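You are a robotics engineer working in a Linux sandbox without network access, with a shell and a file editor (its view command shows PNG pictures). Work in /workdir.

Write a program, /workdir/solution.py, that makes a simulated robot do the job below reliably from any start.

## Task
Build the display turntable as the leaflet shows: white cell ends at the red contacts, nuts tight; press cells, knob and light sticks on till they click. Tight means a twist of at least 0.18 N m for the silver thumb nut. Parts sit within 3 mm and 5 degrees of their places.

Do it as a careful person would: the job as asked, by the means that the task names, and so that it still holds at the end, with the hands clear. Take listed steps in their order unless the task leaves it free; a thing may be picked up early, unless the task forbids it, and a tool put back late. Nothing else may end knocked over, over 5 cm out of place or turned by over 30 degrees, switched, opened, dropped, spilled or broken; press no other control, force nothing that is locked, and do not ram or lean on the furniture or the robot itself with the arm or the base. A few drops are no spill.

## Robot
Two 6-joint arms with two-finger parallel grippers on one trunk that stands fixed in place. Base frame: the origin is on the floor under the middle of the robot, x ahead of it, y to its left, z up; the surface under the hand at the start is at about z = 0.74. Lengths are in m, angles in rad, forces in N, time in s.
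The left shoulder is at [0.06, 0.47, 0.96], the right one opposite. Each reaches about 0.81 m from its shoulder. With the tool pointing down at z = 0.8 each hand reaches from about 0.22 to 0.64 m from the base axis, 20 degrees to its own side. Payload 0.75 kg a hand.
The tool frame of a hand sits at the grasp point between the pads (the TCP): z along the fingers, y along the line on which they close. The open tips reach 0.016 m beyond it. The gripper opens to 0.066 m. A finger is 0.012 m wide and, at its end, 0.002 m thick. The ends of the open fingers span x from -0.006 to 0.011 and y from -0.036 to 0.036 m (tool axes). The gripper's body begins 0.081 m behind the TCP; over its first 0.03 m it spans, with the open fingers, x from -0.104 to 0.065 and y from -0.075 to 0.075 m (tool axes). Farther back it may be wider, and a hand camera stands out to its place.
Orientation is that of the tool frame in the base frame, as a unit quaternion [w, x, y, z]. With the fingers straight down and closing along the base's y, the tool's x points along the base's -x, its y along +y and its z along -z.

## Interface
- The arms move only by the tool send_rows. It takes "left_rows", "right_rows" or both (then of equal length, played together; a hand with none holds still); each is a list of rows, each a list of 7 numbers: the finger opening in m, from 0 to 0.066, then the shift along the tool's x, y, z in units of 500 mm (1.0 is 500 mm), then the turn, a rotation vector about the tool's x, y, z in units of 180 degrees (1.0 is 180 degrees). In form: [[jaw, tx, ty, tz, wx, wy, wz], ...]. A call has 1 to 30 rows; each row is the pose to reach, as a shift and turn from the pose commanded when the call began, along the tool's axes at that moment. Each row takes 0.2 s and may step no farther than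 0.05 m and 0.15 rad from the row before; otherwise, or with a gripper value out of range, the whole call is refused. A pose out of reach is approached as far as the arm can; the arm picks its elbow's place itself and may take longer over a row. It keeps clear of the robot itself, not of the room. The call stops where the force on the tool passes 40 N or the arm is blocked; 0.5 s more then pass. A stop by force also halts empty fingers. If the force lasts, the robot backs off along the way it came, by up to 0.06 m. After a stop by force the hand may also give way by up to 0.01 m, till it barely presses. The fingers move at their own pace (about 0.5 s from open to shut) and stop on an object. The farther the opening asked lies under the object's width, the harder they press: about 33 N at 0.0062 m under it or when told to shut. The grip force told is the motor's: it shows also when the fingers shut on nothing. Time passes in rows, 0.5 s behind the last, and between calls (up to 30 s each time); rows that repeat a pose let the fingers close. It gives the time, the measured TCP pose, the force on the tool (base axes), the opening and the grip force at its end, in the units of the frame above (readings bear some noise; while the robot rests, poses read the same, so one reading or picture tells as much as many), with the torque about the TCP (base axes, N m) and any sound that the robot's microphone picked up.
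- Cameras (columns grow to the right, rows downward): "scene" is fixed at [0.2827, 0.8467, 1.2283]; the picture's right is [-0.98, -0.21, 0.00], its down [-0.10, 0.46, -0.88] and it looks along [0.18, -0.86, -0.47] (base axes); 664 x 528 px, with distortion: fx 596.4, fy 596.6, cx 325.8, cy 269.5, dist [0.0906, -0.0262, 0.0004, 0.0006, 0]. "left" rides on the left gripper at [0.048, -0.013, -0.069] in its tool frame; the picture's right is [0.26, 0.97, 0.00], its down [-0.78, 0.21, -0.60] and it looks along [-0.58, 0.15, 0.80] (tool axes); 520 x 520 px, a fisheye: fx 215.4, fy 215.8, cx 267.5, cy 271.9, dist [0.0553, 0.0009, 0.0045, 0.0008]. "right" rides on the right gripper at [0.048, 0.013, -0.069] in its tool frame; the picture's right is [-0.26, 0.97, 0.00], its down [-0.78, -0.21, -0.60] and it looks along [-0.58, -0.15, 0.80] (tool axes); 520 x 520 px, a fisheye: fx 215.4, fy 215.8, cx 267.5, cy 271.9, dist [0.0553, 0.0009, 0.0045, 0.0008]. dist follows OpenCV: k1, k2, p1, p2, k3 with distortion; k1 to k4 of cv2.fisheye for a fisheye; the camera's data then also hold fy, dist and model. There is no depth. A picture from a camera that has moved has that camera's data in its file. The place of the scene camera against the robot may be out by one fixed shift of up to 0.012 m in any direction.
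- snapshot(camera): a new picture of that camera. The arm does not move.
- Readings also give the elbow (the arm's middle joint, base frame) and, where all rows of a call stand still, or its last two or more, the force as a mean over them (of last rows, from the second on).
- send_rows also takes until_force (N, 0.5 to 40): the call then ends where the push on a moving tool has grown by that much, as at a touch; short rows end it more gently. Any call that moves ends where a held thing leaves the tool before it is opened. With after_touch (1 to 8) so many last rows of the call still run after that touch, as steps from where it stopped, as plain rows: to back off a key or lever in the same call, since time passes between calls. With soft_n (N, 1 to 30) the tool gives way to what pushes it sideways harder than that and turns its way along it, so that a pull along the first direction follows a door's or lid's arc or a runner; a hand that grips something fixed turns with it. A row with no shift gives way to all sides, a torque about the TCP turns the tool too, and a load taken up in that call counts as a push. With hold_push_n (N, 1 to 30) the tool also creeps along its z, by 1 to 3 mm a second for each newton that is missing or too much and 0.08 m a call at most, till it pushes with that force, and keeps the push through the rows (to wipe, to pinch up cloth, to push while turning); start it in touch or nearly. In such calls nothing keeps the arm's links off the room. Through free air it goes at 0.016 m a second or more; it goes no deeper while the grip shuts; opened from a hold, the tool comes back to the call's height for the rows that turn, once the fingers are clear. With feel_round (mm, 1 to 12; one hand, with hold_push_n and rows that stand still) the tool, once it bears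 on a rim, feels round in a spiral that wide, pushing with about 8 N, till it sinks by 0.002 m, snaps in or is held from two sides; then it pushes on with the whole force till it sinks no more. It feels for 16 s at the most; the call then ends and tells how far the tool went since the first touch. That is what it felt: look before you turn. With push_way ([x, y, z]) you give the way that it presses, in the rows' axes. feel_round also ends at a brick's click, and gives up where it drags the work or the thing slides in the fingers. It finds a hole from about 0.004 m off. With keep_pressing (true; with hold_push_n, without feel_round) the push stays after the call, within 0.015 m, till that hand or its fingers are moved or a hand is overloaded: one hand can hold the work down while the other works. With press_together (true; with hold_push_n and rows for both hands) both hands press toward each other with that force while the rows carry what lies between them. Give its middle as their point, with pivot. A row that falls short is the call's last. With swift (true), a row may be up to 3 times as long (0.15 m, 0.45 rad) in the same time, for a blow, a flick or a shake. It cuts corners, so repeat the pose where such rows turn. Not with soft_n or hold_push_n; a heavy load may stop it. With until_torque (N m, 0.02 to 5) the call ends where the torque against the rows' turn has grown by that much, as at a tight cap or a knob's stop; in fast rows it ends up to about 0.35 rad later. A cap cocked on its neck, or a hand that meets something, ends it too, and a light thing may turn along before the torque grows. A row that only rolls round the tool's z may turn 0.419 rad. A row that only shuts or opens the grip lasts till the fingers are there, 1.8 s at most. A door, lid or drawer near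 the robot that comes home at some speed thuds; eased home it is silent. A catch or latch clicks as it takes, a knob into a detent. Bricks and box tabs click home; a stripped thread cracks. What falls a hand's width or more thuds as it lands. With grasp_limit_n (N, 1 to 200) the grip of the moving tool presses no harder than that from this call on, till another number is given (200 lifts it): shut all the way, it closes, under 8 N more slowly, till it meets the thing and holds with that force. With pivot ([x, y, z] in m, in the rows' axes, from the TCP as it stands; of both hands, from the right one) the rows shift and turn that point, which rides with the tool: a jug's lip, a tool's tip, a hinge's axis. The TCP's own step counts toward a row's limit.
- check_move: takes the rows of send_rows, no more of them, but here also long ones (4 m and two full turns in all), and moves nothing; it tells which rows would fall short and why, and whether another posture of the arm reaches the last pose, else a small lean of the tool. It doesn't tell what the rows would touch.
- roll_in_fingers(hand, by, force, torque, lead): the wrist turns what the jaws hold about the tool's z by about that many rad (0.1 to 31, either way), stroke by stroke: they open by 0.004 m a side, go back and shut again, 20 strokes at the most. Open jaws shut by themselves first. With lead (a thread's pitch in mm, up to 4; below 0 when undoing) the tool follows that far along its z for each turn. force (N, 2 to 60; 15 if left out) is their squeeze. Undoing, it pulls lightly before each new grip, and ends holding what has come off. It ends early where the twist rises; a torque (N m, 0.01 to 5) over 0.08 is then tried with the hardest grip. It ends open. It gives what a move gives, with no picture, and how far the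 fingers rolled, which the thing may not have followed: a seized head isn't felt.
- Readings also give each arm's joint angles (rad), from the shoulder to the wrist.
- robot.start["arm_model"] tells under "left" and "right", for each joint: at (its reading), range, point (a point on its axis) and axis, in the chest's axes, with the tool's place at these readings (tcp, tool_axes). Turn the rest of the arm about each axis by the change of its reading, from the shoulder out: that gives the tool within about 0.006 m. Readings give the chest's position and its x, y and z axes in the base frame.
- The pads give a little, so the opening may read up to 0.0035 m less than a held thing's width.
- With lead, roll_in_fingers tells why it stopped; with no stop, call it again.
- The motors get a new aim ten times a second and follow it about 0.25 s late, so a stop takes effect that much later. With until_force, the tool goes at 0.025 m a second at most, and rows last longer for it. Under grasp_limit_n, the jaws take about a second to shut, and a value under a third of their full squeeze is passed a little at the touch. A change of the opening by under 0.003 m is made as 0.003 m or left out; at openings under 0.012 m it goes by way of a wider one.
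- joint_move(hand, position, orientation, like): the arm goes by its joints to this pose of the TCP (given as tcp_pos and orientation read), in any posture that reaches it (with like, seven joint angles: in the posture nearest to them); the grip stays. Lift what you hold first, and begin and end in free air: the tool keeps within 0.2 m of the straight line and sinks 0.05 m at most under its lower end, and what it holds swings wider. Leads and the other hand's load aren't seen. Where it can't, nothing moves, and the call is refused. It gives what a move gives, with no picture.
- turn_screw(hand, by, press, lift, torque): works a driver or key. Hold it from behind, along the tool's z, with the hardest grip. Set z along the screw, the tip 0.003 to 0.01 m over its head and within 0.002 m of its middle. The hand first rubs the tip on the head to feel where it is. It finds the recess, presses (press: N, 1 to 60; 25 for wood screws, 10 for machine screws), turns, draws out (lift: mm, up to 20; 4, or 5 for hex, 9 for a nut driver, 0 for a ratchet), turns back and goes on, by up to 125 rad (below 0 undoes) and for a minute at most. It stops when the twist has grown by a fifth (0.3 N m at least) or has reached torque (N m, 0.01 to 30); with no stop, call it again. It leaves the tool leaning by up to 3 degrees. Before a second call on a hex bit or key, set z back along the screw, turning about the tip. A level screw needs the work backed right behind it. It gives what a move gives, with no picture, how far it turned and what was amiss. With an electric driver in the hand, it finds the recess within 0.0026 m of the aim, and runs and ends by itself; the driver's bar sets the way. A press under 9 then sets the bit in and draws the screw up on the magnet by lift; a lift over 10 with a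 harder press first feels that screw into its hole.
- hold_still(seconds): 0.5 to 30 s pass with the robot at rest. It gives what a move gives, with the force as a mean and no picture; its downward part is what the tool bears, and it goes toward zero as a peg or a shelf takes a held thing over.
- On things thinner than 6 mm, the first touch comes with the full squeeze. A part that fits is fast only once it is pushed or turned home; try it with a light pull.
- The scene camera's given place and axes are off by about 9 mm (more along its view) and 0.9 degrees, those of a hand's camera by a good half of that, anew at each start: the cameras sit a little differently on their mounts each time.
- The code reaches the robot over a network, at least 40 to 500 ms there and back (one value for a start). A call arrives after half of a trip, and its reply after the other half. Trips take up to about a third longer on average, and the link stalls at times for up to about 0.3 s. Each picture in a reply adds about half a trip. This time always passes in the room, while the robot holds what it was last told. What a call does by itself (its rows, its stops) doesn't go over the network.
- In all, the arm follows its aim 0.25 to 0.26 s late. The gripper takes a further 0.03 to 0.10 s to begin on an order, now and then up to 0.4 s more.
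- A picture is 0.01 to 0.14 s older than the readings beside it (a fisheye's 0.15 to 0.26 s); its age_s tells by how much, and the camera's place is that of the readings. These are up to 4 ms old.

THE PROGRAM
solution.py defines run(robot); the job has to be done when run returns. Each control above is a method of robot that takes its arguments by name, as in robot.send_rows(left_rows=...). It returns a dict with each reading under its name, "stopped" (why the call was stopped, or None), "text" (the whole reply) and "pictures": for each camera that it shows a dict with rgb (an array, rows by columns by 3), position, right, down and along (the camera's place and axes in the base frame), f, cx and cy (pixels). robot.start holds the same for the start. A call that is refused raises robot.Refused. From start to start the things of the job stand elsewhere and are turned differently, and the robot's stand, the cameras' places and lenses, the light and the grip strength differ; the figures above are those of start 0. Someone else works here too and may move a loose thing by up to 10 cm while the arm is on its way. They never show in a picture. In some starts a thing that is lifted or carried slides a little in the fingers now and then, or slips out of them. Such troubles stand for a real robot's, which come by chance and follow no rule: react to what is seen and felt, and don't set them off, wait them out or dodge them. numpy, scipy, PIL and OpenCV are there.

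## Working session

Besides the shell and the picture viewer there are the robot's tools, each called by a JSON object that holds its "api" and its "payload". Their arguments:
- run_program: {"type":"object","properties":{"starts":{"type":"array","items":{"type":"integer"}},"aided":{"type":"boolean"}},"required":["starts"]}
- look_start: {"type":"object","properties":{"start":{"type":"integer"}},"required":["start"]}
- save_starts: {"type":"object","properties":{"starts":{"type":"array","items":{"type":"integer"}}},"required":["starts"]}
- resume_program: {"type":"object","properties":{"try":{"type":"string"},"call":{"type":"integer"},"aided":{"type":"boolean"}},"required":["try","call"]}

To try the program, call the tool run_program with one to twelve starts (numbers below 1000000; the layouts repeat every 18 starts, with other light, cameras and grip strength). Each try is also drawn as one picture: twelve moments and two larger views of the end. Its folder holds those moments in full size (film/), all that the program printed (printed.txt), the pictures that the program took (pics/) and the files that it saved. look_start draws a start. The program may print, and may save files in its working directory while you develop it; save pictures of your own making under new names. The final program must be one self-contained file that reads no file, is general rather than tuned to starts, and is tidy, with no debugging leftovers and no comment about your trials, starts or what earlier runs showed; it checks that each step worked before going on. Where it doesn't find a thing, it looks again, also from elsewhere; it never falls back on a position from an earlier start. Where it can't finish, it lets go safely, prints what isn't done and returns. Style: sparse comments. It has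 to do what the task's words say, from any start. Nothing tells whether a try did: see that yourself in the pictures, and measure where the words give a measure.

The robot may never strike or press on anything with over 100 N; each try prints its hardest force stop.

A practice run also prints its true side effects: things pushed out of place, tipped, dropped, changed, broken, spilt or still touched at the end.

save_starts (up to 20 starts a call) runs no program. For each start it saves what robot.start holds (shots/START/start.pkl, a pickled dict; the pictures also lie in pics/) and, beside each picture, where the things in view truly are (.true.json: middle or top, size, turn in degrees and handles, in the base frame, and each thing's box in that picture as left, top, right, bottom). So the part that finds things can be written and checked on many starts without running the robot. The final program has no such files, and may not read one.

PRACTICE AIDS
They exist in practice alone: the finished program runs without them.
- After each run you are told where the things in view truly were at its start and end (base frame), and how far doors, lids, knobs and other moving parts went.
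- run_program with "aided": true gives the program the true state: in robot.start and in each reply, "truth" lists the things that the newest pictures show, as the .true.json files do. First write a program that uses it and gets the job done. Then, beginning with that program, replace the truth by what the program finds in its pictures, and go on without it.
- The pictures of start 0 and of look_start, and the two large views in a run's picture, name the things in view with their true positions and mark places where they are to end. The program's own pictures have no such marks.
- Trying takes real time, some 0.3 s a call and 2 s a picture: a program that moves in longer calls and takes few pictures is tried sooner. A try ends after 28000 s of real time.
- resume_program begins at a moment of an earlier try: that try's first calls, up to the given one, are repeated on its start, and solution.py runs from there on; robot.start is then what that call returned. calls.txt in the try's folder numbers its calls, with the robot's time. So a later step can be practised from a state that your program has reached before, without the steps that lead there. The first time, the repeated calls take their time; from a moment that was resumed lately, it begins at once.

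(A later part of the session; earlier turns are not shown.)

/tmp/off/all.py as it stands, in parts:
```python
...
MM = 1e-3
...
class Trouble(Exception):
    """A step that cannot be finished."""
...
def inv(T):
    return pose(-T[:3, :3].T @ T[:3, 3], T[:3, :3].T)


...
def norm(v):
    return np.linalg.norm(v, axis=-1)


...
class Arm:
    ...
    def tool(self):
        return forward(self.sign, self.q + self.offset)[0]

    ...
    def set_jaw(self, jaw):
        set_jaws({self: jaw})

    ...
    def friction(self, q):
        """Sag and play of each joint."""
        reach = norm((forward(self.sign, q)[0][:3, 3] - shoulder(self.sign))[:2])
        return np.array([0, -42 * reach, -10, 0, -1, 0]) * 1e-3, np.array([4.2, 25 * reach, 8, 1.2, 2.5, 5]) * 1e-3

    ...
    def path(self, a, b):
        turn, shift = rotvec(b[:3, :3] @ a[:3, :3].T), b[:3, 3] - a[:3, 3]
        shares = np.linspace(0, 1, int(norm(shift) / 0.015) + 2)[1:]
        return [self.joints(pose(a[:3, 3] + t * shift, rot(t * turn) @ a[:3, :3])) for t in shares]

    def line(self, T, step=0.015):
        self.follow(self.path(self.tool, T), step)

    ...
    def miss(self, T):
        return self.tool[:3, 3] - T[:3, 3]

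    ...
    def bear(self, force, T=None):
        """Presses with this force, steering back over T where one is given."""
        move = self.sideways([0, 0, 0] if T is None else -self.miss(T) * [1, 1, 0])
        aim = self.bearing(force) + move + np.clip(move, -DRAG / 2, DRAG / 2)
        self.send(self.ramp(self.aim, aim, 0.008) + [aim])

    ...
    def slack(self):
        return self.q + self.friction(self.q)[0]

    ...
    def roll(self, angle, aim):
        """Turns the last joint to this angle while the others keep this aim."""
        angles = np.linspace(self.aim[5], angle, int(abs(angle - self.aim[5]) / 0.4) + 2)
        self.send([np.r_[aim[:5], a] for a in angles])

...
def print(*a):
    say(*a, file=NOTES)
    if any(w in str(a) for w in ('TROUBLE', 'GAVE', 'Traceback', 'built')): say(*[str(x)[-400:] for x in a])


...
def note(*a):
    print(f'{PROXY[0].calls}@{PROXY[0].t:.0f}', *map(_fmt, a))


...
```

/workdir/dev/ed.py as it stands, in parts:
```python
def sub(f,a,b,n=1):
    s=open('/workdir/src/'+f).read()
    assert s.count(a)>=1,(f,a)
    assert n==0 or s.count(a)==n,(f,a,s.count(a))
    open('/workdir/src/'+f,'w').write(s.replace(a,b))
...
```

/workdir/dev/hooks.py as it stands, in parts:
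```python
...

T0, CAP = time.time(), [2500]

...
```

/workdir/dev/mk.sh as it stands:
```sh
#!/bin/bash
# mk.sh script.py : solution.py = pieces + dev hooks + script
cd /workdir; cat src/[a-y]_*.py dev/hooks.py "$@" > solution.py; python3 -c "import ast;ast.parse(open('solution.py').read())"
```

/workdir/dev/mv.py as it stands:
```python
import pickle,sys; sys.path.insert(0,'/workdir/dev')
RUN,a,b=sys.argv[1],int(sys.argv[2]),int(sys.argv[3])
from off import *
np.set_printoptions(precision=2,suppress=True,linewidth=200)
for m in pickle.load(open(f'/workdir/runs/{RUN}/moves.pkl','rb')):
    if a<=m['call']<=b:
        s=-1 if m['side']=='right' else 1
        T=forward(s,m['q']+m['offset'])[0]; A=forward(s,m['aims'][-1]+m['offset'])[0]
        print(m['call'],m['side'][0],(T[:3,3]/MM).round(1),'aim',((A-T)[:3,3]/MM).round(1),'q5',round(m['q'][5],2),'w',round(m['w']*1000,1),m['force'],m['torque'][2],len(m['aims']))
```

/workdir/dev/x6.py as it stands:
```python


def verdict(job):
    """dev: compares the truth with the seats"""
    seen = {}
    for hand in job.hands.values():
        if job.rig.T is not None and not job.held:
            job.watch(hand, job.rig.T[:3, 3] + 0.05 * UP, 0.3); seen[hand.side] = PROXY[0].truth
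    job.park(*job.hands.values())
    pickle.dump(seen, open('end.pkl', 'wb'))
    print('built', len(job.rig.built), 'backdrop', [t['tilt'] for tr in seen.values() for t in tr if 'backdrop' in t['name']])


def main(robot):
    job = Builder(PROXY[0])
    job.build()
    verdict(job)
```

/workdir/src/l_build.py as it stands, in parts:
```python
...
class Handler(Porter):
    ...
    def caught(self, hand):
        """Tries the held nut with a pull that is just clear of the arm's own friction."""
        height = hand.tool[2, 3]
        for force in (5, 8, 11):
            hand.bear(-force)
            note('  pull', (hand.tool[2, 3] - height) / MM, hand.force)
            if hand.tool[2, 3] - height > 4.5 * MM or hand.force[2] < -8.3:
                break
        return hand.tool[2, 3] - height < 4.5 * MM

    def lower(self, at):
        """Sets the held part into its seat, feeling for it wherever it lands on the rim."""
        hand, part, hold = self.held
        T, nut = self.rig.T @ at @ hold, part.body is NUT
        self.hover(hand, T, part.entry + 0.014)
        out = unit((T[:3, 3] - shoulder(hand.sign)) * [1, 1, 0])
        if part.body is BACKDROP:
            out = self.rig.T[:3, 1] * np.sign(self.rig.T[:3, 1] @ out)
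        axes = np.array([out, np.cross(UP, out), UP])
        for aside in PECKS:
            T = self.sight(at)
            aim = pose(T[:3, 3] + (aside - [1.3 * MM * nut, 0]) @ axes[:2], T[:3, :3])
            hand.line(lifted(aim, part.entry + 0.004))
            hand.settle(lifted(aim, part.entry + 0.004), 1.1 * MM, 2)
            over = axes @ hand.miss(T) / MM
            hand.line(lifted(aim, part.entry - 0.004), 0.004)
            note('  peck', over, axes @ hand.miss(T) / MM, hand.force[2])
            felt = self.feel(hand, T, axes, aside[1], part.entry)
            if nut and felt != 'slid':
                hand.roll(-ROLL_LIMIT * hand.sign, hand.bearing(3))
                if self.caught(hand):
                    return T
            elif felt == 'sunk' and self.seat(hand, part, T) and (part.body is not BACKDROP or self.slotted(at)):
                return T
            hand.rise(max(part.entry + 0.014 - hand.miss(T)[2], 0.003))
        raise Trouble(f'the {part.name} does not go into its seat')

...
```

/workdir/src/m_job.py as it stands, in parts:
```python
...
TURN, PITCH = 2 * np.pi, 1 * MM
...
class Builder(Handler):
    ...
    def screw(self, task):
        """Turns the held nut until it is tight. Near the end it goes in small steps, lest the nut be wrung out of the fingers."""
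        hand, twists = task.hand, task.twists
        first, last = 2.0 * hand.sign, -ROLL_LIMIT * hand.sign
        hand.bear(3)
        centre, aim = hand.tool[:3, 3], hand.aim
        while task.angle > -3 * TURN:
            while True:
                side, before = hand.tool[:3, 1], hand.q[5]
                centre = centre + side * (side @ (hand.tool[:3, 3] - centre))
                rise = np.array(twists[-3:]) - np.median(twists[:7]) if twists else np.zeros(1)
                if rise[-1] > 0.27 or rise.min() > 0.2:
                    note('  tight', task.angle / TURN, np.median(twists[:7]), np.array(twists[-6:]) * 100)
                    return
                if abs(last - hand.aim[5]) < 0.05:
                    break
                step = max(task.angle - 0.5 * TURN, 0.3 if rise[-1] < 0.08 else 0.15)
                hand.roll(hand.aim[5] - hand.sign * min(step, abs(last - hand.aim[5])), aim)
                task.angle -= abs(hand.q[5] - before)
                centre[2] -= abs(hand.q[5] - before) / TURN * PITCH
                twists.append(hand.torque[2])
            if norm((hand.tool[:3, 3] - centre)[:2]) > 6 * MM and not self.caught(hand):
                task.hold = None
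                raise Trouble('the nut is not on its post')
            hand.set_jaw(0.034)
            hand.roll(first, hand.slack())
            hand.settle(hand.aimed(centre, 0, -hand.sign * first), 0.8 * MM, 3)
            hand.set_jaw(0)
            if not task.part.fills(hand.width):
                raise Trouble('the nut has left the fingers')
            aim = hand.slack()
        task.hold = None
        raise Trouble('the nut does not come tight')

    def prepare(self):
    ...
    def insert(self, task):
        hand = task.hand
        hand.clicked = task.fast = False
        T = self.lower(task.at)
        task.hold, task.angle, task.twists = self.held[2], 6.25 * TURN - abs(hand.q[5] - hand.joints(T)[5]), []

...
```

```bash
cd /workdir; grep -n "^NUT\|^KNOB\|^WHEEL" -A1 src/b_models.py | cut -c1-200; for r in 053_start44 053_start49; do n=$(grep -n "entered" runs/$r/notes.txt | sed -n 8p | awk '{print $2}'); python3 dev/mv.py $r $((n-3)) $((n+62)) 2>&1 | sed 's/aim \[[^]]*\]//' | cut -c1-90 | awk 'NR<22 || NR%4==0'; done
```

```text
160:NUT = Body(rod(0, 0, 12.2, 15.8, 16, SILVER), rod(0, 0, 3, 16, 16.05, BLACK), vague=[rod(0, 0, 6, 0, 6, SILVER)], step=2)
161:WHEEL = Body(rod(0, 0, 6.85, -7.6, 7.6, RED), shade=1, step=1.5)
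162:KNOB = Body(rod(0, 0, 9.95, 0, 15.8, GLOSS), rod(0, 0, 3, -0.05, 0, (0.03, 0.03, 0.03)), shade=0.5, step=2)
163-PLATTER = Body(rod(0, 0, 62.8, 0, 6, WHITE), rod(0, 0, 21.7, 6, 23.7, WHITE), rod(0, 0, 19.6, 23.7, 24, GLOSS), shade=1)
317 l [298.7 106.  817.6]  q5 -0.06 w 23.0 [-0.9  2.8  9.1] -0.03 2
318 l [298.7 106.  817.6]  q5 -0.06 w 23.0 [-1.9  4.8  9.9] -0.07 1
319 l [300.4 103.7 816.7]  q5 -2.89 w 23.0 [ 0.4 -2.2  0.9] 0.06 9
320 l [300.2 103.5 817. ]  q5 -2.89 w 23.0 [ -2.1   2.1 -11. ] -0.05 5
321 l [300.2 103.4 816.7]  q5 -2.89 w 23.0 [0.1 0.7 6.4] -0.02 5
322 l [299.4 104.4 814.3]  q5 -2.89 w 33.9 [-0.4  0.1  1.4] -0.02 2
323 l [299.5 104.5 814.7]  q5 1.99 w 33.9 [-2.3  3.1 -0.2] -0.07 14
324 l [301.  102.6 818.6]  q5 2.04 w 33.9 [-3.4  4.4  0.5] -0.11 2
325 l [300.5 102.8 817.3]  q5 2.03 w 33.9 [-2.3  3.   1.3] 0.06 2
326 l [298.6 102.3 817.1]  q5 2.03 w 23.2 [-4.9  5.8  2.4] 0.04 2
327 l [300.7 102.8 816.6]  q5 -2.88 w 23.0 [ 1.  -0.3 -5.2] 0.13 14
328 l [300.3 102.7 816.6]  q5 -2.9 w 33.9 [0.2 0.1 0.1] 0.06 2
329 l [300.2 102.3 816.9]  q5 1.98 w 33.9 [-1.2  0.6 -0.6] -0.03 14
330 l [300.1 103.7 815.2]  q5 2.05 w 33.9 [ 4.6 -5.7 -2.7] -0.03 2
331 l [299.6 104.  815.3]  q5 2.05 w 24.5 [ 0.7 -1.5 -0.3] 0.05 2
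332 l [299.7 104.  814.7]  q5 -2.89 w 24.3 [0.7 0.2 0.7] 0.05 14
333 l [299.1 104.6 814.6]  q5 -2.9 w 34.4 [-2.6  1.  -1.4] 0.03 2
334 l [299.4 104.6 815. ]  q5 1.99 w 34.4 [-1.7  2.7 -0.6] 0.0 14
335 l [299.4 104.  815.1]  q5 1.99 w 24.8 [0.3 2.  0.3] -0.08 2
336 l [299.4 104.3 814.4]  q5 -2.89 w 24.8 [-0.4  0.6  0.4] 0.06 14
337 l [299.2 103.8 815.3]  q5 -2.9 w 33.8 [-3.5  3.6 -0.3] 0.02 2
340 l [299.5 104.2 813.3]  q5 2.04 w 33.8 [ 2.7 -3.8  0.5] 0.02 2
344 l [299.1 103.1 813. ]  q5 1.98 w 33.9 [ 0.6 -1.4 -1. ] -0.06 14
348 l [299.3 103.8 813.5]  q5 -2.9 w 33.9 [ 0.1  0.1 -1.4] 0.03 2
352 l [300.4 103.5 813.5]  q5 -2.88 w 23.0 [ 2.4 -3.1 -0.3] 0.03 14
356 l [301.3 105.  813.3]  q5 -1.78 w 23.0 [1.7 0.6 0.3] 0.09 11
360 l [300.8 103.3 813.2]  q5 -2.89 w 23.0 [ 2.7 -2.2  0.1] 0.02 2
364 l [298.7 105.6 810.9]  q5 2.04 w 33.9 [-1.1  0.7  1.5] 0.06 2
368 l [297.4 103.4 810.9]  q5 1.44 w 23.0 [-2.   4.5  1.5] 0.13 2
372 l [298.1 105.5 810.8]  q5 0.4 w 23.0 [-1.3  3.8 -1. ] 0.33 2
376 l [299.  105.5 835.1]  q5 0.25 w 32.2 [-0.3  0.9 -3. ] 0.02 3
374 r [ 433.1 -129.3  817.7]  q5 -0.06 w 24.3 [1.3 1.1 1. ] 0.09 3
375 r [ 432.2 -129.2  815.3]  q5 -0.06 w 23.0 [-0.2 -1.   4.3] -0.06 2
376 r [ 433.  -128.3  814.2]  q5 2.88 w 23.0 [2.1 1.9 6.2] 0.14 9
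377 r [ 432.9 -128.2  814.3]  q5 2.89 w 23.0 [ -0.1   0.4 -11. ] -0.13 5
378 r [ 433.4 -128.   814.3]  q5 2.89 w 23.0 [3.1 3.4 8.4] -0.04 5
379 r [ 430.9 -130.3  810.9]  q5 2.89 w 33.9 [0.6 0.4 2.1] 0.06 2
380 r [ 431.4 -130.8  811.2]  q5 -1.98 w 33.9 [-1.4 -2.2  0.2] -0.07 14
381 r [ 433.8 -126.7  814.6]  q5 -2.0 w 33.9 [-6.5 -5.6  1.5] -0.09 3
382 r [ 434.  -127.8  815. ]  q5 -1.98 w 33.9 [-6.6 -5.8  1. ] 0.12 2
383 r [ 434.6 -128.6  814.8]  q5 -1.98 w 23.0 [-4.7 -5.6  1.3] 0.01 2
384 r [ 433.9 -127.2  814.4]  q5 2.88 w 23.0 [-1.  -1.3 -3.6] 0.12 14
385 r [ 434.1 -127.5  814.5]  q5 2.89 w 33.9 [-1.1 -0.2 -0.1] 0.06 2
386 r [ 434.8 -127.   815.2]  q5 -1.99 w 33.9 [-1.4 -0.7 -0.2] -0.08 14
387 r [ 434.8 -127.7  812.6]  q5 -1.98 w 33.9 [ 4.1  2.8 -0.7] 0.09 2
388 r [ 432.9 -128.6  811.5]  q5 -1.98 w 33.9 [ 6.7  5.1 -2.4] 0.14 2
389 r [ 432.6 -128.5  811.7]  q5 -1.98 w 23.0 [3.9 3.8 0.8] 0.06 2
390 r [ 432.7 -129.   811.2]  q5 2.89 w 23.0 [-2.  -2.9 -0.3] 0.06 14
391 r [ 432.5 -129.1  811.5]  q5 2.9 w 33.9 [-3.2 -3.  -0.7] 0.04 2
392 r [ 434.3 -128.8  811.4]  q5 -1.98 w 33.9 [ 3.1  2.7 -0.4] -0.03 14
393 r [ 431.6 -129.3  810.9]  q5 -1.98 w 33.9 [ 4.4  3.5 -2. ] 0.11 2
394 r [ 433.  -127.9  812.7]  q5 -1.98 w 33.9 [ 6.7  5.5 -2.2] 0.1 1
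397 r [ 432.3 -130.1  812.3]  q5 2.9 w 33.9 [-1.  -1.3 -1.3] 0.02 2
401 r [ 432.1 -129.2  811.7]  q5 2.88 w 23.0 [-3.1 -2.1 -0.2] 0.09 14
405 r [ 432.5 -130.   811.7]  q5 -1.98 w 33.9 [ 1.7  0.1 -0.3] 0.11 1
409 r [ 433.2 -129.9  811.4]  q5 -1.98 w 33.9 [-2.7 -3.2 -0.5] -0.03 14
413 r [ 431.4 -129.7  811.1]  q5 2.89 w 33.9 [-2.8 -1.6  0.1] 0.05 2
417 r [ 433.6 -128.8  810.8]  q5 -1.98 w 33.9 [-2.8 -2.1 -1.3] 0.05 2
421 r [ 432.4 -127.4  810.5]  q5 2.57 w 23.0 [-1.   0.2  0.6] 0.11 2
425 r [ 432.7 -129.3  810. ]  q5 -1.99 w 34.2 [-2.4 -1.9  2.1] 0.04 2
429 r [ 432.3 -131.2  809.6]  q5 -1.09 w 23.0 [-2.1 -1.5  2.1] 0.07 2
433 r [ 431.3 -130.1  809.6]  q5 0.11 w 23.0 [-3.6 -2.9 -1.5] 0.32 2
437 r [ 431.4 -130.2  831. ]  q5 0.25 w 32.0 [ 0.   0.5 -4. ] -0.06 3
```

```bash
cd /workdir; cat dev/ed.py; python3 - <<'E'
import sys; sys.path.insert(0,'dev')
from ed import *
sub('src/l_build.py','''        """Tries the held nut with a pull that is just clear of the arm's own friction."""
        height = hand.tool[2, 3]
        for force in (5, 8, 11):
            hand.bear(-force)
            note('  pull', (hand.tool[2, 3] - height) / MM, hand.force)
            if hand.tool[2, 3] - height > 4.5 * MM or hand.force[2] < -8.3:
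                break
        return hand.tool[2, 3] - height < 4.5 * MM
''','''        """Tries the held nut with a pull. A free one rises against no more than the arm's friction, a caught one stays or tips the base."""
        T = hand.tool
        for force in (5, 8, 11):
            hand.bear(-force)
            risen, pull = hand.miss(T)[2], -hand.force[2]
            note('  pull', risen / MM, hand.force)
            if risen > 4.5 * MM or pull > 8:
                break
        if risen > 2 * MM:
            hand.line(T, 0.005)
        return risen < 4.5 * MM or pull > 6.8
''')
sub('src/l_build.py','''                if self.caught(hand):
                    return T
''','''                if self.caught(hand):
                    return T
                hand.roll(1.5 * hand.sign, hand.slack())
''')
sub('src/m_job.py','''        centre, aim = hand.tool[:3, 3], hand.aim
''','''        centre, aim = (hand.tool @ inv(self.held[2]))[:3, 3], hand.aim
        floor = (self.rig.T @ task.at @ task.part.grips[0])[2, 3] + 1 * MM
''')
sub('src/m_job.py','''                centre[2] -= abs(hand.q[5] - before) / TURN * PITCH
''','')
sub('src/m_job.py','''            hand.set_jaw(0.034)
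''','''            centre[2] = floor + max(task.angle, 0) / TURN * PITCH
            hand.set_jaw(0.034)
''')
E
grep -n "centre" src/m_job.py; grep -n "" runs/053_start47/notes.txt | sed -n '/done 18/,$p' | cut -c1-170 | head -50
```

```text
def sub(f,a,b,n=1):
    s=open('/workdir/src/'+f).read()
    assert s.count(a)>=1,(f,a)
    assert n==0 or s.count(a)==n,(f,a,s.count(a))
    open('/workdir/src/'+f,'w').write(s.replace(a,b))
def cut(f,a,b,new):
    s=open('/workdir/src/'+f).read()
    i=s.index(a); j=s.index(b,i) if b else len(s)
    open('/workdir/src/'+f,'w').write(s[:i]+new+s[j:])
29:        centre, aim = hand.tool[:3, 3], hand.aim
33:                centre = centre + side * (side @ (hand.tool[:3, 3] - centre))
43:                centre[2] -= abs(hand.q[5] - before) / TURN * PITCH
45:            if norm((hand.tool[:3, 3] - centre)[:2]) > 6 * MM and not self.caught(hand):
50:            hand.settle(hand.aimed(centre, 0, -hand.sign * first), 0.8 * MM, 3)
265:== 953 t=1510 done 18
266:956@1515 pick backdrop 0.755 106 [1.5 2.7 -0.1] lean 0.0353 skew 0 left
267:962@1523   gripped [-1.0 0.3 -1.8] 2.9
268:966@1532   in hand 0.992 53 [1.2 -0.2 0.9] [0.1 -0.3 -0.1]
269:966@1532   base 0.836 206 [0.4 -0.5 -0.4]
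270:968@1535   peck [-1.0 0.7 13.1] [1.0 -2.1 7.7] 5.2
271:969@1536     rub [0.6 -1.5 6.1]
272:971@1538     sink [-1.0 1.6 2.1] 3.3
273:974@1541     sink [0.7 1.5 2.0] 15.1
274:975@1542   push 6 [0.7 1.3 2.0] [0.3 0.6 12.0]
275:978@1544   in hand 0.897 27 [-9.2 -0.1 -3.1] [0.0 -6.2 0.2]
276:978@1544   base 0.804 197 [0.6 -0.1 -0.1]
277:978@1544   level [8.8 0.5 5.3] [-6.3 -0.0 56.9]
278:981@1547   in hand 0.918 26 [-0.1 -0.0 0.2] [0.0 -0.0 -0.0]
279:981@1547   base 0.793 219 [-0.1 -0.4 -0.0]
280:984@1551   peck [-1.4 0.9 11.2] [-0.5 -2.1 9.4] 4.4
281:985@1552     rub [-0.8 -1.8 8.4]
282:986@1553     rub [0.2 0.7 5.8]
283:988@1556     sink [0.2 1.0 2.9] 3.4
284:992@1560     sink [0.5 0.7 1.6] 11
285:995@1563     sink [0.5 0.7 1.6] 14.8
286:996@1564   push 6 [0.5 0.7 1.6] [3.0 -6.3 14.9]
287:999@1566   in hand 0.765 22 [-9.3 0.1 -3.8] [-0.0 -6.2 0.1]
288:999@1566   base 0.873 181 [0.1 0.2 0.2]
289:999@1566   level [9.9 0.5 4.5] [-6.5 -0.1 56.9]
290:1002@1568   in hand 0.895 23 [-0.7 -0.1 0.2] [0.1 -0.5 0.1]
291:1002@1568   base 0.787 218 [-0.1 -0.1 -0.0]
292:1006@1574   peck [-2.5 0.6 10.6] [-1.0 -0.2 7.5] -0.7
293:1007@1576     rub [-0.9 -0.3 1.6]
294:1008@1577     sink [-0.3 0.5 -2.3] 2.1
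295:1009@1578   push 6 [-0.2 0.5 -2.4] [-3.6 10.0 8.9]
296:1012@1580   in hand 0.913 23 [-0.9 0.0 -0.5] [-0.0 -0.5 -0.0]
297:1012@1580   base 0.801 177 [0.3 -0.4 -0.1]
298:1012@1580   level [-1.4 -0.4 -2.3] [0.3 0.1 57.3]
299:== 1012 t=1580 entered
300:1019@1588   prop [-0.7 1.0 0.2] [-0.6 1.0 0.2] [-0.8 1.1 0.1] [-1.1 3.1 -0.4]
301:1024@1593   check 0.888 112 [0.2 0.3 -0.4] [-1.8 -0.2 -0.2]
302:== 1024 t=1593 done 19
303:The turntable is built.
304:built 20 backdrop [2, 2]Traceback (most recent call last):
  File "<stdin>", line 3, in <module>
  File "/workdir/dev/ed.py", line 2, in sub
    s=open('/workdir/src/'+f).read()
      ~~~~^^^^^^^^^^^^^^^^^^^
FileNotFoundError: [Errno 2] No such file or directory: '/workdir/src/src/l_build.py'
```

```bash
cd /workdir; python3 - <<'E'
import sys; sys.path.insert(0,'dev')
from ed import *
sub('l_build.py','''        """Tries the held nut with a pull that is just clear of the arm's own friction."""
        height = hand.tool[2, 3]
        for force in (5, 8, 11):
            hand.bear(-force)
            note('  pull', (hand.tool[2, 3] - height) / MM, hand.force)
            if hand.tool[2, 3] - height > 4.5 * MM or hand.force[2] < -8.3:
                break
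        return hand.tool[2, 3] - height < 4.5 * MM
''','''        """Tries the held nut with a pull. A free one rises against no more than the arm's friction, a caught one stays or tips the base."""
        T = hand.tool
        for force in (5, 8, 11):
            hand.bear(-force)
            risen, pull = hand.miss(T)[2], -hand.force[2]
            note('  pull', risen / MM, hand.force)
            if risen > 4.5 * MM or pull > 8:
                break
        if risen > 2 * MM:
            hand.line(T, 0.005)
        return risen < 4.5 * MM or pull > 6.8
''')
sub('l_build.py','''                if self.caught(hand):
                    return T
''','''                if self.caught(hand):
                    return T
                hand.roll(1.5 * hand.sign, hand.slack())
''')
sub('m_job.py','''        centre, aim = hand.tool[:3, 3], hand.aim
''','''        centre, aim = (hand.tool @ inv(self.held[2]))[:3, 3], hand.aim
        floor = (self.rig.T @ task.at @ task.part.grips[0])[2, 3] + 1 * MM
''')
sub('m_job.py','''                centre[2] -= abs(hand.q[5] - before) / TURN * PITCH
''','')
sub('m_job.py','''            hand.set_jaw(0.034)
''','''            centre[2] = floor + max(task.angle, 0) / TURN * PITCH
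            hand.set_jaw(0.034)
''')
E
cat src/j_bench.py
```

```text
# ---------------------------------------------------------------- the bench

MIDDLE = np.array([0.46, 0.03, TABLE_Z])
CALIBRATION_VIEWS = [(-0.1, 0, 0.17, 0, 0), (-0.02, 0, 0.13, 0.55, 0), (-0.06, 0.04, 0.15, 0.1, 1.6),
                     (-0.06, -0.04, 0.15, 0.3, -1.6), (-0.2, 0, 0.17, 0.7, 0), (-0.08, 0, 0.12, 0, 0.3)]
GLANCES = np.array([(0, 0, 0), (0.09, 0, 0), (-0.05, 0.07, 0), (-0.05, -0.07, 0)])


def reaching(hand, p, tilt=0.0, spin=0.0):
    """Tool pose at p that leans no more than it must."""
    for lean in np.arange(tilt, 1.1, 0.02):
        T = hand.aimed(p, lean, spin)
        q = inverse(hand.sign, T)
        if q is not None and q[2] > 0.6:
            return T
    return hand.raised(T, 0)


def watching(hand, point, distance, tilt=0.25, spin=0.0):
    """Tool pose from which the camera has the point in the clear part of its picture."""
    for lean in np.arange(tilt, 1.2, 0.04):
        T = hand.aimed(point, lean, spin)
        T[:3, 3] -= T[:3, :3] @ (hand.mount[:3, 3] + distance * np.array([-0.12, 0, 1]))
        q = inverse(hand.sign, T)
        if q is not None and q[2] > 0.55:
            break
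    T[0, 3] += max(TRUNK_X + 0.01 - wrist(T)[0], 0)
    return hand.raised(T, 0)


def on_floor(p):
    return np.array([p[0], p[1], TABLE_Z])


class Bench:
    """What stands where on the table, and the way of the hands over it."""

    def __init__(self, robot):
        self.robot, self.hands = robot, {side: Hand(robot, side) for side in ('left', 'right')}
        self.rig, self.loose, self.held, self.out = Rig(), [], None, set()
        self.front, self.gap, self.flats, self.rejected = None, None, [], []
        self.last_seen, self.astray = MIDDLE, False

    def scene(self):
        return self.rig.scene() + [(PARTS[name].body, T) for name, T in self.loose]

    def places(self, kind):
        return [T for name, T in self.loose if name == kind]

    def preferred(self, part):
        return sorted(self.hands.values(), key=lambda hand: hand.side != part.side)

    def forget(self, T):
        """Strikes the part at T from the list, so that it is looked for unless it is taken."""
        self.loose = [item for item in self.loose if item[1] is not T]
        self.last_seen, self.astray = T[:3, 3], True

    def failures(self, T):
        """How often a part could not be taken at this place."""
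        return sum(norm((T - other)[:2, 3]) < 0.02 for other in self.rejected)

    def route(self, hand, T, height=0.0):
        """The way to T, at this height or just high enough to pass over everything."""
        load = np.array([[0, 0, 0.018]])
        if self.held and self.held[0] is hand:
            load = np.vstack([load, apply(inv(self.held[2]), self.held[1].body.corners())])
        load = np.vstack([load @ at[:3, :3].T for at in (hand.tool, T)])
        line, top = np.linspace(hand.tool[:2, 3], T[:2, 3], 20), TABLE_Z + (0.035 if self.gap else 0.105)
        for body, at in self.scene():
            corners = apply(at, body.corners())
            middle = corners[:, :2].mean(0)
            if norm(line - middle).min() < norm(corners[:, :2] - middle).max() + norm(load[:, :2]).max() + 0.04:
                top = max(top, corners[:, 2].max())
        return hand.route(T, max(top + 0.018 - load[:, 2].min(), height))

    def park(self, *hands):
        hands = [hand for hand in hands if hand.side in self.out]
        if hands:
            play({hand: hand.plan(self.route(hand, hand.home)) for hand in hands})
        self.out -= {hand.side for hand in hands}

    def travel(self, hand, T, height=0.0):
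        self.park(*(other for other in self.hands.values() if other is not hand))
        self.out.add(hand.side)
        hand.follow(self.route(hand, T, height), 0.025 if self.held else 0.04)

    def hover(self, hand, T, gap, height=0.0):
        self.travel(hand, hand.raised(T, T[2, 3] + gap), height)

    def watch(self, hand, point, distance, tilt=0.25, spin=0.0):
        self.travel(hand, watching(hand, point, distance, tilt, spin))
        return hand.look()

    def find_base(self, hand, centre):
        for aside in GLANCES:
            found = self.rig.search(self.watch(hand, on_floor(centre) + aside, 0.34), centre + aside, 0.17)
            if found:
                self.rig.T = found.T
                return
        raise Trouble('the base is nowhere to be seen')

    def calibrate(self):
        """Learns the true posture of both arms from views of the base."""
        for _ in range(3):
            self.find_base(self.hands['right'], MIDDLE)
            sights = []
            for hand in self.hands['right'], self.hands['left']:
                out = unit((self.rig.T[:3, 3] - shoulder(hand.sign)) * [1, 1, 0])
                for k, (along, across, height, tilt, spin) in enumerate(CALIBRATION_VIEWS):
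                    p = on_floor(self.rig.T[:3, 3]) + along * out + across * np.cross(UP, out) + height * UP
                    self.travel(hand, reaching(hand, p, tilt, spin))
                    view = hand.look()
                    found = self.rig.fit(view, self.rig.T, 9, 2.5)
                    if found.score < 0.6:
                        found = self.rig.search(view, self.rig.T[:3, 3], 0.08) or found
                    found = self.rig.fit(view, found.T, 3, 1.5)
                    if found.score > 0.5:
                        sights.append((hand, view.q, found.seen))
                        self.rig.T, miss = calibrate(self.hands.values(), sights)
            note('calibrated', len(sights), miss, self.rig.T[:2, 3], yaw_of(self.rig.T) / DEG)
            if len(sights) > 9 and miss < 3:
                return
        raise Trouble('the cameras cannot be calibrated')

    def missing(self, kind):
        return max(sum(name == kind for name, _ in STEPS), 1) - self.rig.count(kind) - len(self.places(kind))

    def ground(self, p):
        """How far the table, tray or base under a point lies over a tray's floor."""
        floors = [(0, T, (0.164, 0.129)) for kind, T in self.loose if not PARTS[kind].grips]
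        floors.append((0.046 if self.rig.count('deck') else 0.001, self.rig.T, (0.105, 0.085)))
        return max([-0.004] + [z for z, T, half in floors if np.all(np.abs(apply(inv(T), p)[:2]) < half)])

    def weigh(self, view, body, T, shift, turn):
        """The merit and pose of a body fitted near T, in a list that is empty where the fit is not credible."""
        scene, eye = self.scene(), view.hand.camera(view.q)[:3, 3]
        fit = locate(view, body, T, shift, turn, scene)
        ray = unit(apply(fit.T, [body.corners().mean(0)]) - eye)
        taken = any(body.cast(apply(inv(at), eye), ray @ at[:3, :3])[0] < 9 for other, at in scene if other is body)
        if taken or fit.score < 0.45 or fit.count < 21:
            return []
        return [(fit.score + 0.5 * max(evidence(view, body, fit.T, scene), -0.6), fit.T)]

    def detect(self, views, kind, centre, reach):
        """Weighed poses of what the views show of a missing kind of part that lies as it was laid out near centre."""
        part, wanted, found = PARTS[kind], self.missing(kind), []
        known = [item for item in self.scene() if item[0] not in (LEFT_TRAY, RIGHT_TRAY)]
        grounds = [WOOD, SLATE if part.side == 'left' else GREY][:2 if part.grips else 1]
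        rise, lean = (5, 3) if kind in ('deck', 'platter') else (0.3, 0.2) if part.grips else (0.05, 0.02)
        for view in views if wanted > 0 else ():
            for _, T in spot(view, part.body, part.rests, grounds, centre, reach, known)[:wanted + (6 if kind == 'stick' else 2)]:
                found += self.weigh(view, part.body, T, [3, 3, rise], [lean, lean, 6 if len(part.rests) > 1 else 0.1])
        return found

    def adopt(self, kind, found):
        if found: note('found', kind, *[f'{s:.2f}@{T[0, 3] / MM:.0f},{T[1, 3] / MM:.0f},{T[2, 3] / MM:.0f}' for s, T in distinct(found, 0.02)[:self.missing(kind) + 1]])
        self.loose[:0] = [(kind, T) for _, T in distinct(found, 0.02)[:self.missing(kind)]]

    def survey(self, hand):
        """Finds a hand's tray and the parts on it."""
        kinds, tray = [kind for kind, part in PARTS.items() if part.side == hand.side], f'{hand.side} tray'
        for aside in GLANCES:
            centre = np.array([0.44, 0.02 + 0.29 * hand.sign, TABLE_Z]) + aside
            views = [self.watch(hand, centre, 0.38)]
            for kind in kinds[:kinds.index(tray) + 1]:
                self.adopt(kind, self.detect(views, kind, centre + [0.04, 0, 0], 0.18 if kind == tray else 0.27))
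            if self.places(tray):
                break
        else:
            raise Trouble(f'the {tray} is nowhere to be seen')
        centre = self.places(tray)[0][:3, 3]
        views.append(self.watch(hand, centre + [0.07, 0, 0], 0.3))
        for kind in kinds:
            self.adopt(kind, self.detect(views, kind, centre, 0.24))

    def measure_lane(self, hand):
        """Finds the room between the trays, and how near the table's edge a foot of the base may come."""
        right, left = (apply(self.places(kind)[0], PARTS[kind].body.corners()) for kind in ('right tray', 'left tray'))
        self.gap = right[:, 1].max(), left[:, 1].min()
        for x in (0.29, 0.33, 0.25):
            edge = table_edge(self.watch(hand, on_floor((x, np.mean(self.gap))), 0.3, 0.1), np.mean(self.gap), self.scene())
            if edge is not None:
                break
        else:
            edge = max(left[:, 0].min(), right[:, 0].min()) - 0.03
        self.front = max(edge + 0.01, 0.29)
        trays = [(PARTS[kind].body, T) for kind, T in self.loose if not PARTS[kind].grips]
        for hand in self.hands.values():
            hand.setting = [(TABLE, pose([edge - TABLE.lo[0, 0], 0, TABLE_Z])), *trays]
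        note('lane', self.gap, edge, left[:, 0].min(), right[:, 0].min())

    def explore(self):
        for hand in self.hands.values():
            hand.jump(hand.joints(lifted(hand.home, 0.03)))
        self.calibrate()
        for hand in self.hands.values():
            self.survey(hand)
        self.flats = [T[:3, 3] * [1, 1, 0] for kind, T in self.loose if kind in ('motor', 'orange', 'blue', 'green', 'knob', 'nut')]
        self.measure_lane(self.hands['right'])

    def beyond(self, p):
        """How far a point lies outside the trays and the room between them, where tall things of no concern may stand."""
        corners = np.vstack([apply(T, PARTS[kind].body.corners()) for kind, T in self.loose if not PARTS[kind].grips])
        return max(p[0] - corners[:, 0].max(), p[1] - corners[:, 1].max(), corners[:, 1].min() - p[1], 0)

    def inspect(self, kind, point):
        """Looks closely from two sides at what may be the part; returns the merit and pose of each way in which it may lie."""
        part, scene, hand = PARTS[kind], self.scene(), min(self.hands.values(), key=lambda hand: span(hand, pose(point)))
        body, across, views = SOLIDS.get(part.body, part.body), unit(np.cross(UP, point - shoulder(hand.sign))), []
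        for side in SIDES:
            aim, distance = point + side * (0.045 + body.size / 4) * across, 0.15 + body.size
            floor = TABLE_Z + (0.15 if self.beyond(aim) else 0.06)
            while (T := watching(hand, aim, distance, 0.1))[2, 3] < floor or clearance(T, gripper_points(OPEN), scene) < 0.02:
                distance += 0.02
            views.append(self.watch(hand, aim, distance, 0.1))
        return self.judge(part, body, views, point)

    def judge(self, part, body, views, point):
        scene, found = self.scene(), []
        traces = [Trace(view, scene, point, 1.5 * body.size + 0.015, body.size / 12) for view in views]
        stains = [trace.stains(body, 0.15) for trace in traces]
        if not all(stains):
            return []
        crossed = crossing([trace.eye for trace in traces], [stain[0][1] for stain in stains])
        point = crossed if -0.005 < crossed[2] - TABLE_Z < 0.09 else point
        taken = [apply(at, body.centroid) for other, at in scene if other is part.body]
        poses = [(T, flat) for T, flat in likely_poses(traces, body, point, part.rests, TRAY_Z + self.ground(point))
                 if all(norm(apply(T, body.centroid) - p) > 0.9 * min(body.size, 0.02) for p in taken)]
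        most = max([0] + [sum(trace.merit(body, T)[0] for trace in traces) for T, _ in poses])
        for T, flat in poses if most > 0 else ():
            level = flat and part.tilt(T) < 3 * DEG
            face, shift, turn = (part.body if level else body), *(([1.5, 1.5, 0.5], [0.5, 0.5, 4]) if flat else (1.5, 4))
            for view in views:
                fit = locate(view, face, T, shift, turn, scene)
                T = fit.T if fit.score > 0.4 else T
            edges = np.mean([locate(view, face, T, 0.6, 1, scene).score for view in views])
            gain, count = np.sum([trace.merit(body, T) for trace in traces], 0)
            afloat = max(abs(clearance(T, body.rim, scene)) - 3 * MM, 0) / 0.03 * (body.size < 0.06)
            doubt = 0.15 * min(self.failures(T), 4)
            found.append((edges + 0.7 * (gain / most - 1 - afloat) + 0.12 * flat + 0.04 * level - doubt, part.rolled(T)))
            log_pose(found[-1][0], T, gain / most, gain / (count + 1), edges, flat, level, afloat)
        return found

    def suspects(self, view, body, standing, centre):
        """Points at which a view shows what may be the body: the best of its standing poses, then patches of its colours."""
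        trace = Trace(view, self.scene(), on_floor(centre) + 0.015 * UP, 0.22, 2 * MM)
        return ([apply(T, body.centroid) for merit, T in distinct(standing, 0.02)[:1] if merit > 0.75]
                + [trace.eye + ray * (depth - min(body.size / 2, 0.015)) for _, ray, depth in trace.stains(body, 0.35) if depth < 9])

    def search(self, kind, near):
        """Looks for a part around near, then on its tray and around the base, each time from another side."""
        part, base, found, seen = PARTS[kind], self.rig.T[:3, 3], [], []
        body = SOLIDS.get(part.body, part.body)
        for aside, spin, margin in zip(GLANCES, (0, 0, 0.9, -0.9), (0.03, 0.08, 0.12, 0.12)):
            for centre in near + aside, self.places(f'{part.side} tray')[0][:3, 3] + aside, base + aside:
                view = self.watch(self.hands['left' if centre[1] > 0 else 'right'], on_floor(centre), 0.3, 0.25, spin)
                standing = self.detect([view], kind, centre, 0.19)
                found += standing if body.size > 0.06 else []
                points = [p for p in self.suspects(view, body, standing, centre) if self.beyond(p) < margin]
                for _ in range(2):
                    points = [p for p in points if all(norm(p - other) > body.size for other in seen)]
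                    if points and all(merit < 0.55 for merit, _ in found):
                        note('  suspect', kind, points[0] / MM, len(points), len(standing))
                        seen.append(points[0])
                        found += self.inspect(kind, points[0])
                if any(merit > 0.55 for merit, _ in found):
                    return self.adopt(kind, found)
            if any(merit > 0.35 for merit, _ in found):
                return self.adopt(kind, found)
        if all(merit < 0.22 for merit, _ in found):
            raise Lost(f'the {part.name} is nowhere to be seen')
        self.adopt(kind, found)

    def relocate(self):
        """Finds the base again, wherever it has got to."""
        free = [hand for hand in self.hands.values() if not (self.held and self.held[0] is hand)]
        hand = min(free, key=lambda hand: span(hand, self.rig.T))
        if not self.rig.see(self.watch(hand, self.rig.T[:3, 3], 0.25), 5, 2.5):
            self.find_base(hand, self.rig.T[:3, 3])
            self.rig.see(self.watch(hand, self.rig.T[:3, 3], 0.25), 5, 2.5)
```

```bash
cd /workdir; python3 - <<'E'
import sys; sys.path.insert(0,'dev')
from ed import *
sub('m_job.py','''        while task.angle > -3 * TURN:
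            while True:
''','''        while True:
            while True:
''')
sub('m_job.py','''            if norm((hand.tool[:3, 3] - centre)[:2]) > 6 * MM and not self.caught(hand):
                task.hold = None
                raise Trouble('the nut is not on its post')
''','''            overdue = task.angle < -3 * TURN
            if (overdue or norm((hand.tool[:3, 3] - centre)[:2]) > 6 * MM) and not self.caught(hand):
                task.hold = None
                raise Trouble('the nut is not on its post')
            if overdue:
                return print('A nut is down on the deck, but turns in the fingers before the twist has risen.')
''')
sub('m_job.py','''            aim = hand.slack()
        task.hold = None
        raise Trouble('the nut does not come tight')
''','''            aim = hand.slack()
''')
E
cat src/k_haul.py; sed -n '/== 64/,/done 1/p' runs/053_start40/notes.txt | cut -c1-180; python3 dev/mv.py 053_start40 70 77 | cut -c1-130;  python3 dev/mv.py 053_start40 117 124 | cut -c1-130
```

```text
# ---------------------------------------------------------------- moving the base

SWING = 58 * DEG
LAG = np.array([0.1, 0.08, 0.06, 0.01, 0.03, 0.01])


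class Porter(Bench):
    """Slides and turns the base, as the arms reach only part of it where it stands."""

    def lane(self, yaw):
        """The range of y in which the base, so turned, clears both trays."""
        half = 0.105 * abs(np.sin(yaw)) + 0.085 * abs(np.cos(yaw)) + 0.016
        middle = np.mean(self.gap)
        return min(self.gap[0] + half, middle), max(self.gap[1] - half, middle)

    def nearest(self, yaw):
        """The least x of the base, so turned. A foot that passes the table's edge would catch on it."""
        return self.front + 0.09 * abs(np.cos(yaw)) + 0.068 * abs(np.sin(yaw))

    def stretch(self, T, steps):
        """How hard it is to reach the seats of these steps with the base at T."""
        cost = 0
        for kind, at in steps:
            part, p = PARTS[kind], (T @ at)[:3, 3]
            over = {hand.side: max(norm((p - shoulder(hand.sign))[:2]) - 0.565, 0) / part.leeway for hand in self.hands.values()}
            cost += min(over['left'] ** 2, over['right'] ** 2 + 0.3) if kind == 'nut' else over[part.side] ** 2
        return cost

    def stance(self, steps):
        """The best pose of the base for these steps, counting the work of turning it."""
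        now = yaw_of(self.rig.T)
        poses = [on_table(self.nearest(yaw), y, yaw) for yaw in now + np.arange(-180, 180, 3) * DEG for y in np.linspace(*self.lane(yaw), 5)]
        return min(poses, key=lambda T: self.stretch(T, steps) + 0.25 * abs(wrap(yaw_of(T) - now)))

    def glide(self, place, turn):
        """The poses of the base on its way, clear of the trays and the edge."""
        start = self.rig.T[:2, 3]
        shares = np.linspace(0, 1, int(max(norm(place - start) / 0.008, abs(turn) / 0.06)) + 3)
        yaws, line = yaw_of(self.rig.T) + shares * turn, start + np.outer(shares, place - start)
        line = np.array([(max(x, self.nearest(yaw)), np.clip(y, *self.lane(yaw))) for (x, y), yaw in zip(line, yaws)])
        line += np.outer(np.maximum(1 - 4 * shares, 0), start - line[0])
        return [on_table(*p, yaw) for p, yaw in zip(line, yaws)]

    def handle(self, hand, spot, poses, least):
        """The tool's pose on the base that holds an upright spot through these poses, its pads facing the pull."""
        way, middle = [apply(T, np.array([*spot[:2], 0]) * MM) for T in poses], len(poses) // 2
        out, pull = way[middle] - shoulder(hand.sign), unit(way[middle + 1] - way[middle - 1])
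        heading = (np.arctan2(out[1], out[0]) - yaw_of(poses[middle])) / DEG
        holds = [grip(*spot[:3], heading + aside, tilt) for tilt in range(least, 46, 4) for aside in range(-45, 46, 15)]
        costs = [max(strain(hand, T @ hold, 0.025) for T in poses[::4] + poses[-1:]) - 1.5 * (pull @ (poses[middle] @ hold)[:3, 1]) ** 2
                 for hold in holds]
        if min(costs) == np.inf:
            raise Trouble('the base is out of reach')
        return holds[np.argmin(costs)]

    def haul(self, spots, place, turn):
        """Slides and turns the base, each hand holding its spot (x, y, floor, width)."""
        hands, top = list(spots), self.rig.T[2, 3] + 0.115
        holds = {hand: self.handle(hand, spot, self.glide(place, turn), 24 * (len(spots) - 1)) for hand, spot in spots.items()}
        self.park(*(hand for hand in self.hands.values() if hand not in hands))
        self.out |= {hand.side for hand in hands}
        play({hand: hand.plan(self.route(hand, hand.raised(self.rig.T @ holds[hand], top))) for hand in hands})
        for hand, spot in spots.items():
            if not self.rig.see(hand.look()):
                raise Trouble('the base has moved')
            T = self.rig.T @ holds[hand]
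            hand.jaw = spot[3] * MM + 0.014
            above = hand.raised(T, top - 0.03)
            hand.follow(hand.path(hand.tool, above) + hand.path(above, T), 0.02)
            hand.settle(T, 1.2 * MM, 2)
            if norm(hand.miss(T)) < 7 * MM:
                hand.set_jaw(0)
            note('handle', hand.side, hand.miss(T) / MM, hand.width / MM, np.arccos(-T[2, 2]) / DEG)
            if abs(hand.width - spot[3] * MM) > 3 * MM:
                raise Trouble('no hold on the base')
        poses = self.glide(place, turn)
        holds = {hand: inv(poses[0]) @ hand.tool for hand in hands}
        lag = {hand: hand.aim - hand.q for hand in hands}
        guesses = [self.rig.T]
        for stretch in filter(len, np.split(np.array(poses[1:]), [2, 4, *range(7, len(poses), 3)]) + [poses[-1:]]):
            paths = {hand: [hand.joints(T @ holds[hand]) + lag[hand] for T in stretch] for hand in hands}
            play({hand: hand.ramp(hand.aim, path[0], 0.015) + path[1:] for hand, path in paths.items()})
            T = np.mean([hand.tool @ inv(holds[hand]) for hand in hands], 0)
            guesses.append(on_table(*T[:2, 3], yaw_of(T)))
            lag = {hand: np.clip(hand.aim - hand.q, -LAG, LAG) for hand in hands}
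        play({hand: hand.ramp(hand.aim, hand.slack(), 0.02) for hand in hands})
        set_jaws({hand: spot[3] * MM + 0.014 for hand, spot in spots.items()})
        play({hand: hand.plan(hand.path(hand.tool, hand.raised(hand.tool, top))) for hand in hands})
        set_jaws(dict.fromkeys(hands, OPEN))
        view = hands[0].look()
        for self.rig.T in guesses[:-5:-1]:
            if self.rig.see(view, 10, 6):
                note('after haul', (self.rig.T - poses[-1])[:3, 3] / MM, wrap(yaw_of(self.rig.T) - yaw_of(poses[-1])) / DEG)
                return
        raise Trouble('lost the base')

    def arrange(self, steps):
        """Brings the base to where the seats of these steps are within reach."""
        left, right = self.hands.values()
        goal = self.stance(steps)
        note('stance', goal[:2, 3], yaw_of(goal) / DEG, self.stretch(goal, steps), self.stretch(self.rig.T, steps))
        for _ in range(8):
            place, rest = goal[:2, 3], wrap(yaw_of(goal) - yaw_of(self.rig.T))
            if self.stretch(self.rig.T, steps) < self.stretch(goal, steps) + 0.6:
                break
            if abs(rest) < 3 * DEG or self.rig.T[0, 3] > self.front + 0.13:
                hand = min(left, right, key=lambda hand: norm(self.rig.T[:3, 3] - shoulder(hand.sign)))
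                self.haul({hand: (0, 0, 26, 6)}, place, 0)
                continue
            angles = [(wrap(yaw_of(self.rig.T) + np.arctan2(y, x) - np.pi / 2), x, y) for x, y in POSTS]
            strokes = [(np.clip(a + rest, -SWING, SWING) - a, x, y) for a, x, y in angles if abs(a) < SWING + 0.02]
            turn, x, y = max(strokes, key=lambda stroke: stroke[0] / rest)
            self.haul({left: (x, y, 26, 14), right: (-x, -y, 26, 14)}, place, turn)
== 64 t=141 explored
64@141 stance [0.381 -0.0667] -179 0 2.04
71@156 handle left [0.2 -0.3 -1.5] 5.8 20
   #75 send_rows: stopped in row 4 (left hand): the arm was blocked; the commanded pose is now the measured one
75@161 TROUBLE stopped in row 4 (left hand): the arm was blocked; the commanded pose is now the measured one 
89@176 stance [0.382 -0.0656] -178 0 0.374
93@184 pick motor 0.724 172 [-0.8 -0.9 -0.3] lean 12 skew 0 right
96@188   gripped [0.6 0.1 -0.8] 27
100@196   in hand 0.654 152 [-0.6 0.2 -0.3] [-1.3 -0.1 0.6]
100@196   base 0.748 545 [-1.7 0.5 -0.6]
104@201   peck [0.2 1.4 12.2] [-0.5 0.4 3.2] 3.4
105@202     sink [-0.1 0.2 0.5] 4.1
== 106 t=203 entered
112@209   check 0.796 166 [-0.6 -0.2 0.4] [0.1 0.4 -0.0]
== 112 t=209 done 0
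112@209 stance [0.382 -0.0667] 179 0.0747 16.2
118@223 handle left [-0.8 0.6 -1.2] 5.8 16
   #122 send_rows: stopped in row 5 (left hand): the arm was blocked; the commanded pose is now the measured one
122@228 TROUBLE stopped in row 5 (left hand): the arm was blocked; the commanded pose is now the measured one 
130@237 stance [0.381 -0.0675] 179 0.0654 7.86
138@252 handle right [-1.5 2.3 0.5] 5.8 7.73
150@265 after haul [-0.7 -1.6 -0.9] 1.25
153@271 pick cell 0.772 98 [0.0 -1.2 -2.5] lean 2 skew 0 right
159@278   gripped [-0.5 1.2 -1.3] 49.1
163@286   in hand 0.783 82 [0.2 0.3 -0.4] [-0.2 0.2 0.0]
163@286   base 0.71 722 [-0.2 -0.5 0.2]
167@290   peck [-0.7 2.6 23.3] [0.9 1.6 13.7] 1.7
168@291     sink [0.4 0.1 7.3] 4.3
171@294     sink [0.5 -0.3 2.1] 8
   #173 send_rows: heard: snap
173@296     sink [0.5 -0.2 -0.5] 9.8
== 174 t=297 entered
== 178 t=301 done 1
70 l [510.1  17.8 783. ] aim [ 1.2 -3.3 10.2] q5 -0.19 w 20.0 [ 3.3 -3.1  1.3] 0.05 3
71 l [510.2  17.9 782.8] aim [ 1.1 -3.4 10.4] q5 -0.19 w 5.8 [ 3.6 -4.7  2.9] 0.1 2
72 l [510.   18.2 782.8] aim [-11.1 -11.7  10.3] q5 -0.17 w 5.8 [11.  -6.8  3.2] -0.06 2
73 l [507.5  18.8 783.1] aim [-33.5 -27.9  10. ] q5 -0.13 w 5.8 [18.1 -7.6  0.8] -0.05 3
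74 l [489.8  14.2 782.6] aim [-58.1 -49.1  10.1] q5 -0.08 w 5.8 [16.7  2.5  4.8] -0.02 5
76 l [476.2   2.6 782.5] aim [ 5.  -5.6 20. ] q5 -0.06 w 5.8 [ 0.1 -2.1 -1.3] 0.07 1
77 l [478.    4.6 782.4] aim [ 3.3 -7.6 20.2] q5 -0.06 w 17.6 [ 2.1 -3.8 -0.6] 0.02 2
117 l [476.2   2.8 784.2] aim [ 4.6 -1.1  6.8] q5 -0.13 w 20.0 [ 1.3 -1.6  2.4] 0.01 8
118 l [476.4   3.2 782.8] aim [ 4.4 -1.6  8.1] q5 -0.13 w 5.8 [ 4.4 -4.9  6.3] 0.07 2
119 l [476.4   3.2 782.7] aim [ -7.6 -10.3   8.2] q5 -0.11 w 5.8 [ 2.9 -0.4  5.5] -0.04 2
120 l [476.2   3.5 782.8] aim [-31.9 -27.3   8.2] q5 -0.08 w 5.8 [12.8 -2.5  4.5] 0.02 3
121 l [463.4  -3.9 782.4] aim [-62.3 -46.9   8.5] q5 -0.03 w 5.8 [14.7  2.4 -0.5] -0.04 5
123 l [445.3 -16.9 782.4] aim [ 4.5 -5.8 19.7] q5 -0.01 w 5.8 [-0.7 -0.5 -0.2] 0.08 1
124 l [446.9 -15.4 781.5] aim [ 2.9 -7.3 20.5] q5 -0.01 w 17.8 [-1.1  0.8 -0.7] 0.06 2
```

```bash
cd /workdir; sed -i 's/CAP = time.time(), \[2500\]/CAP = time.time(), [3400]/' dev/hooks.py; grep -n "CAP = " dev/hooks.py; dev/mk.sh dev/x6.py; python3 dev/strip.py /tmp/final.py
```

```text
27:T0, CAP = time.time(), [3400]
undefined set() unused {'__len__'} lines 2172 longest 145
```

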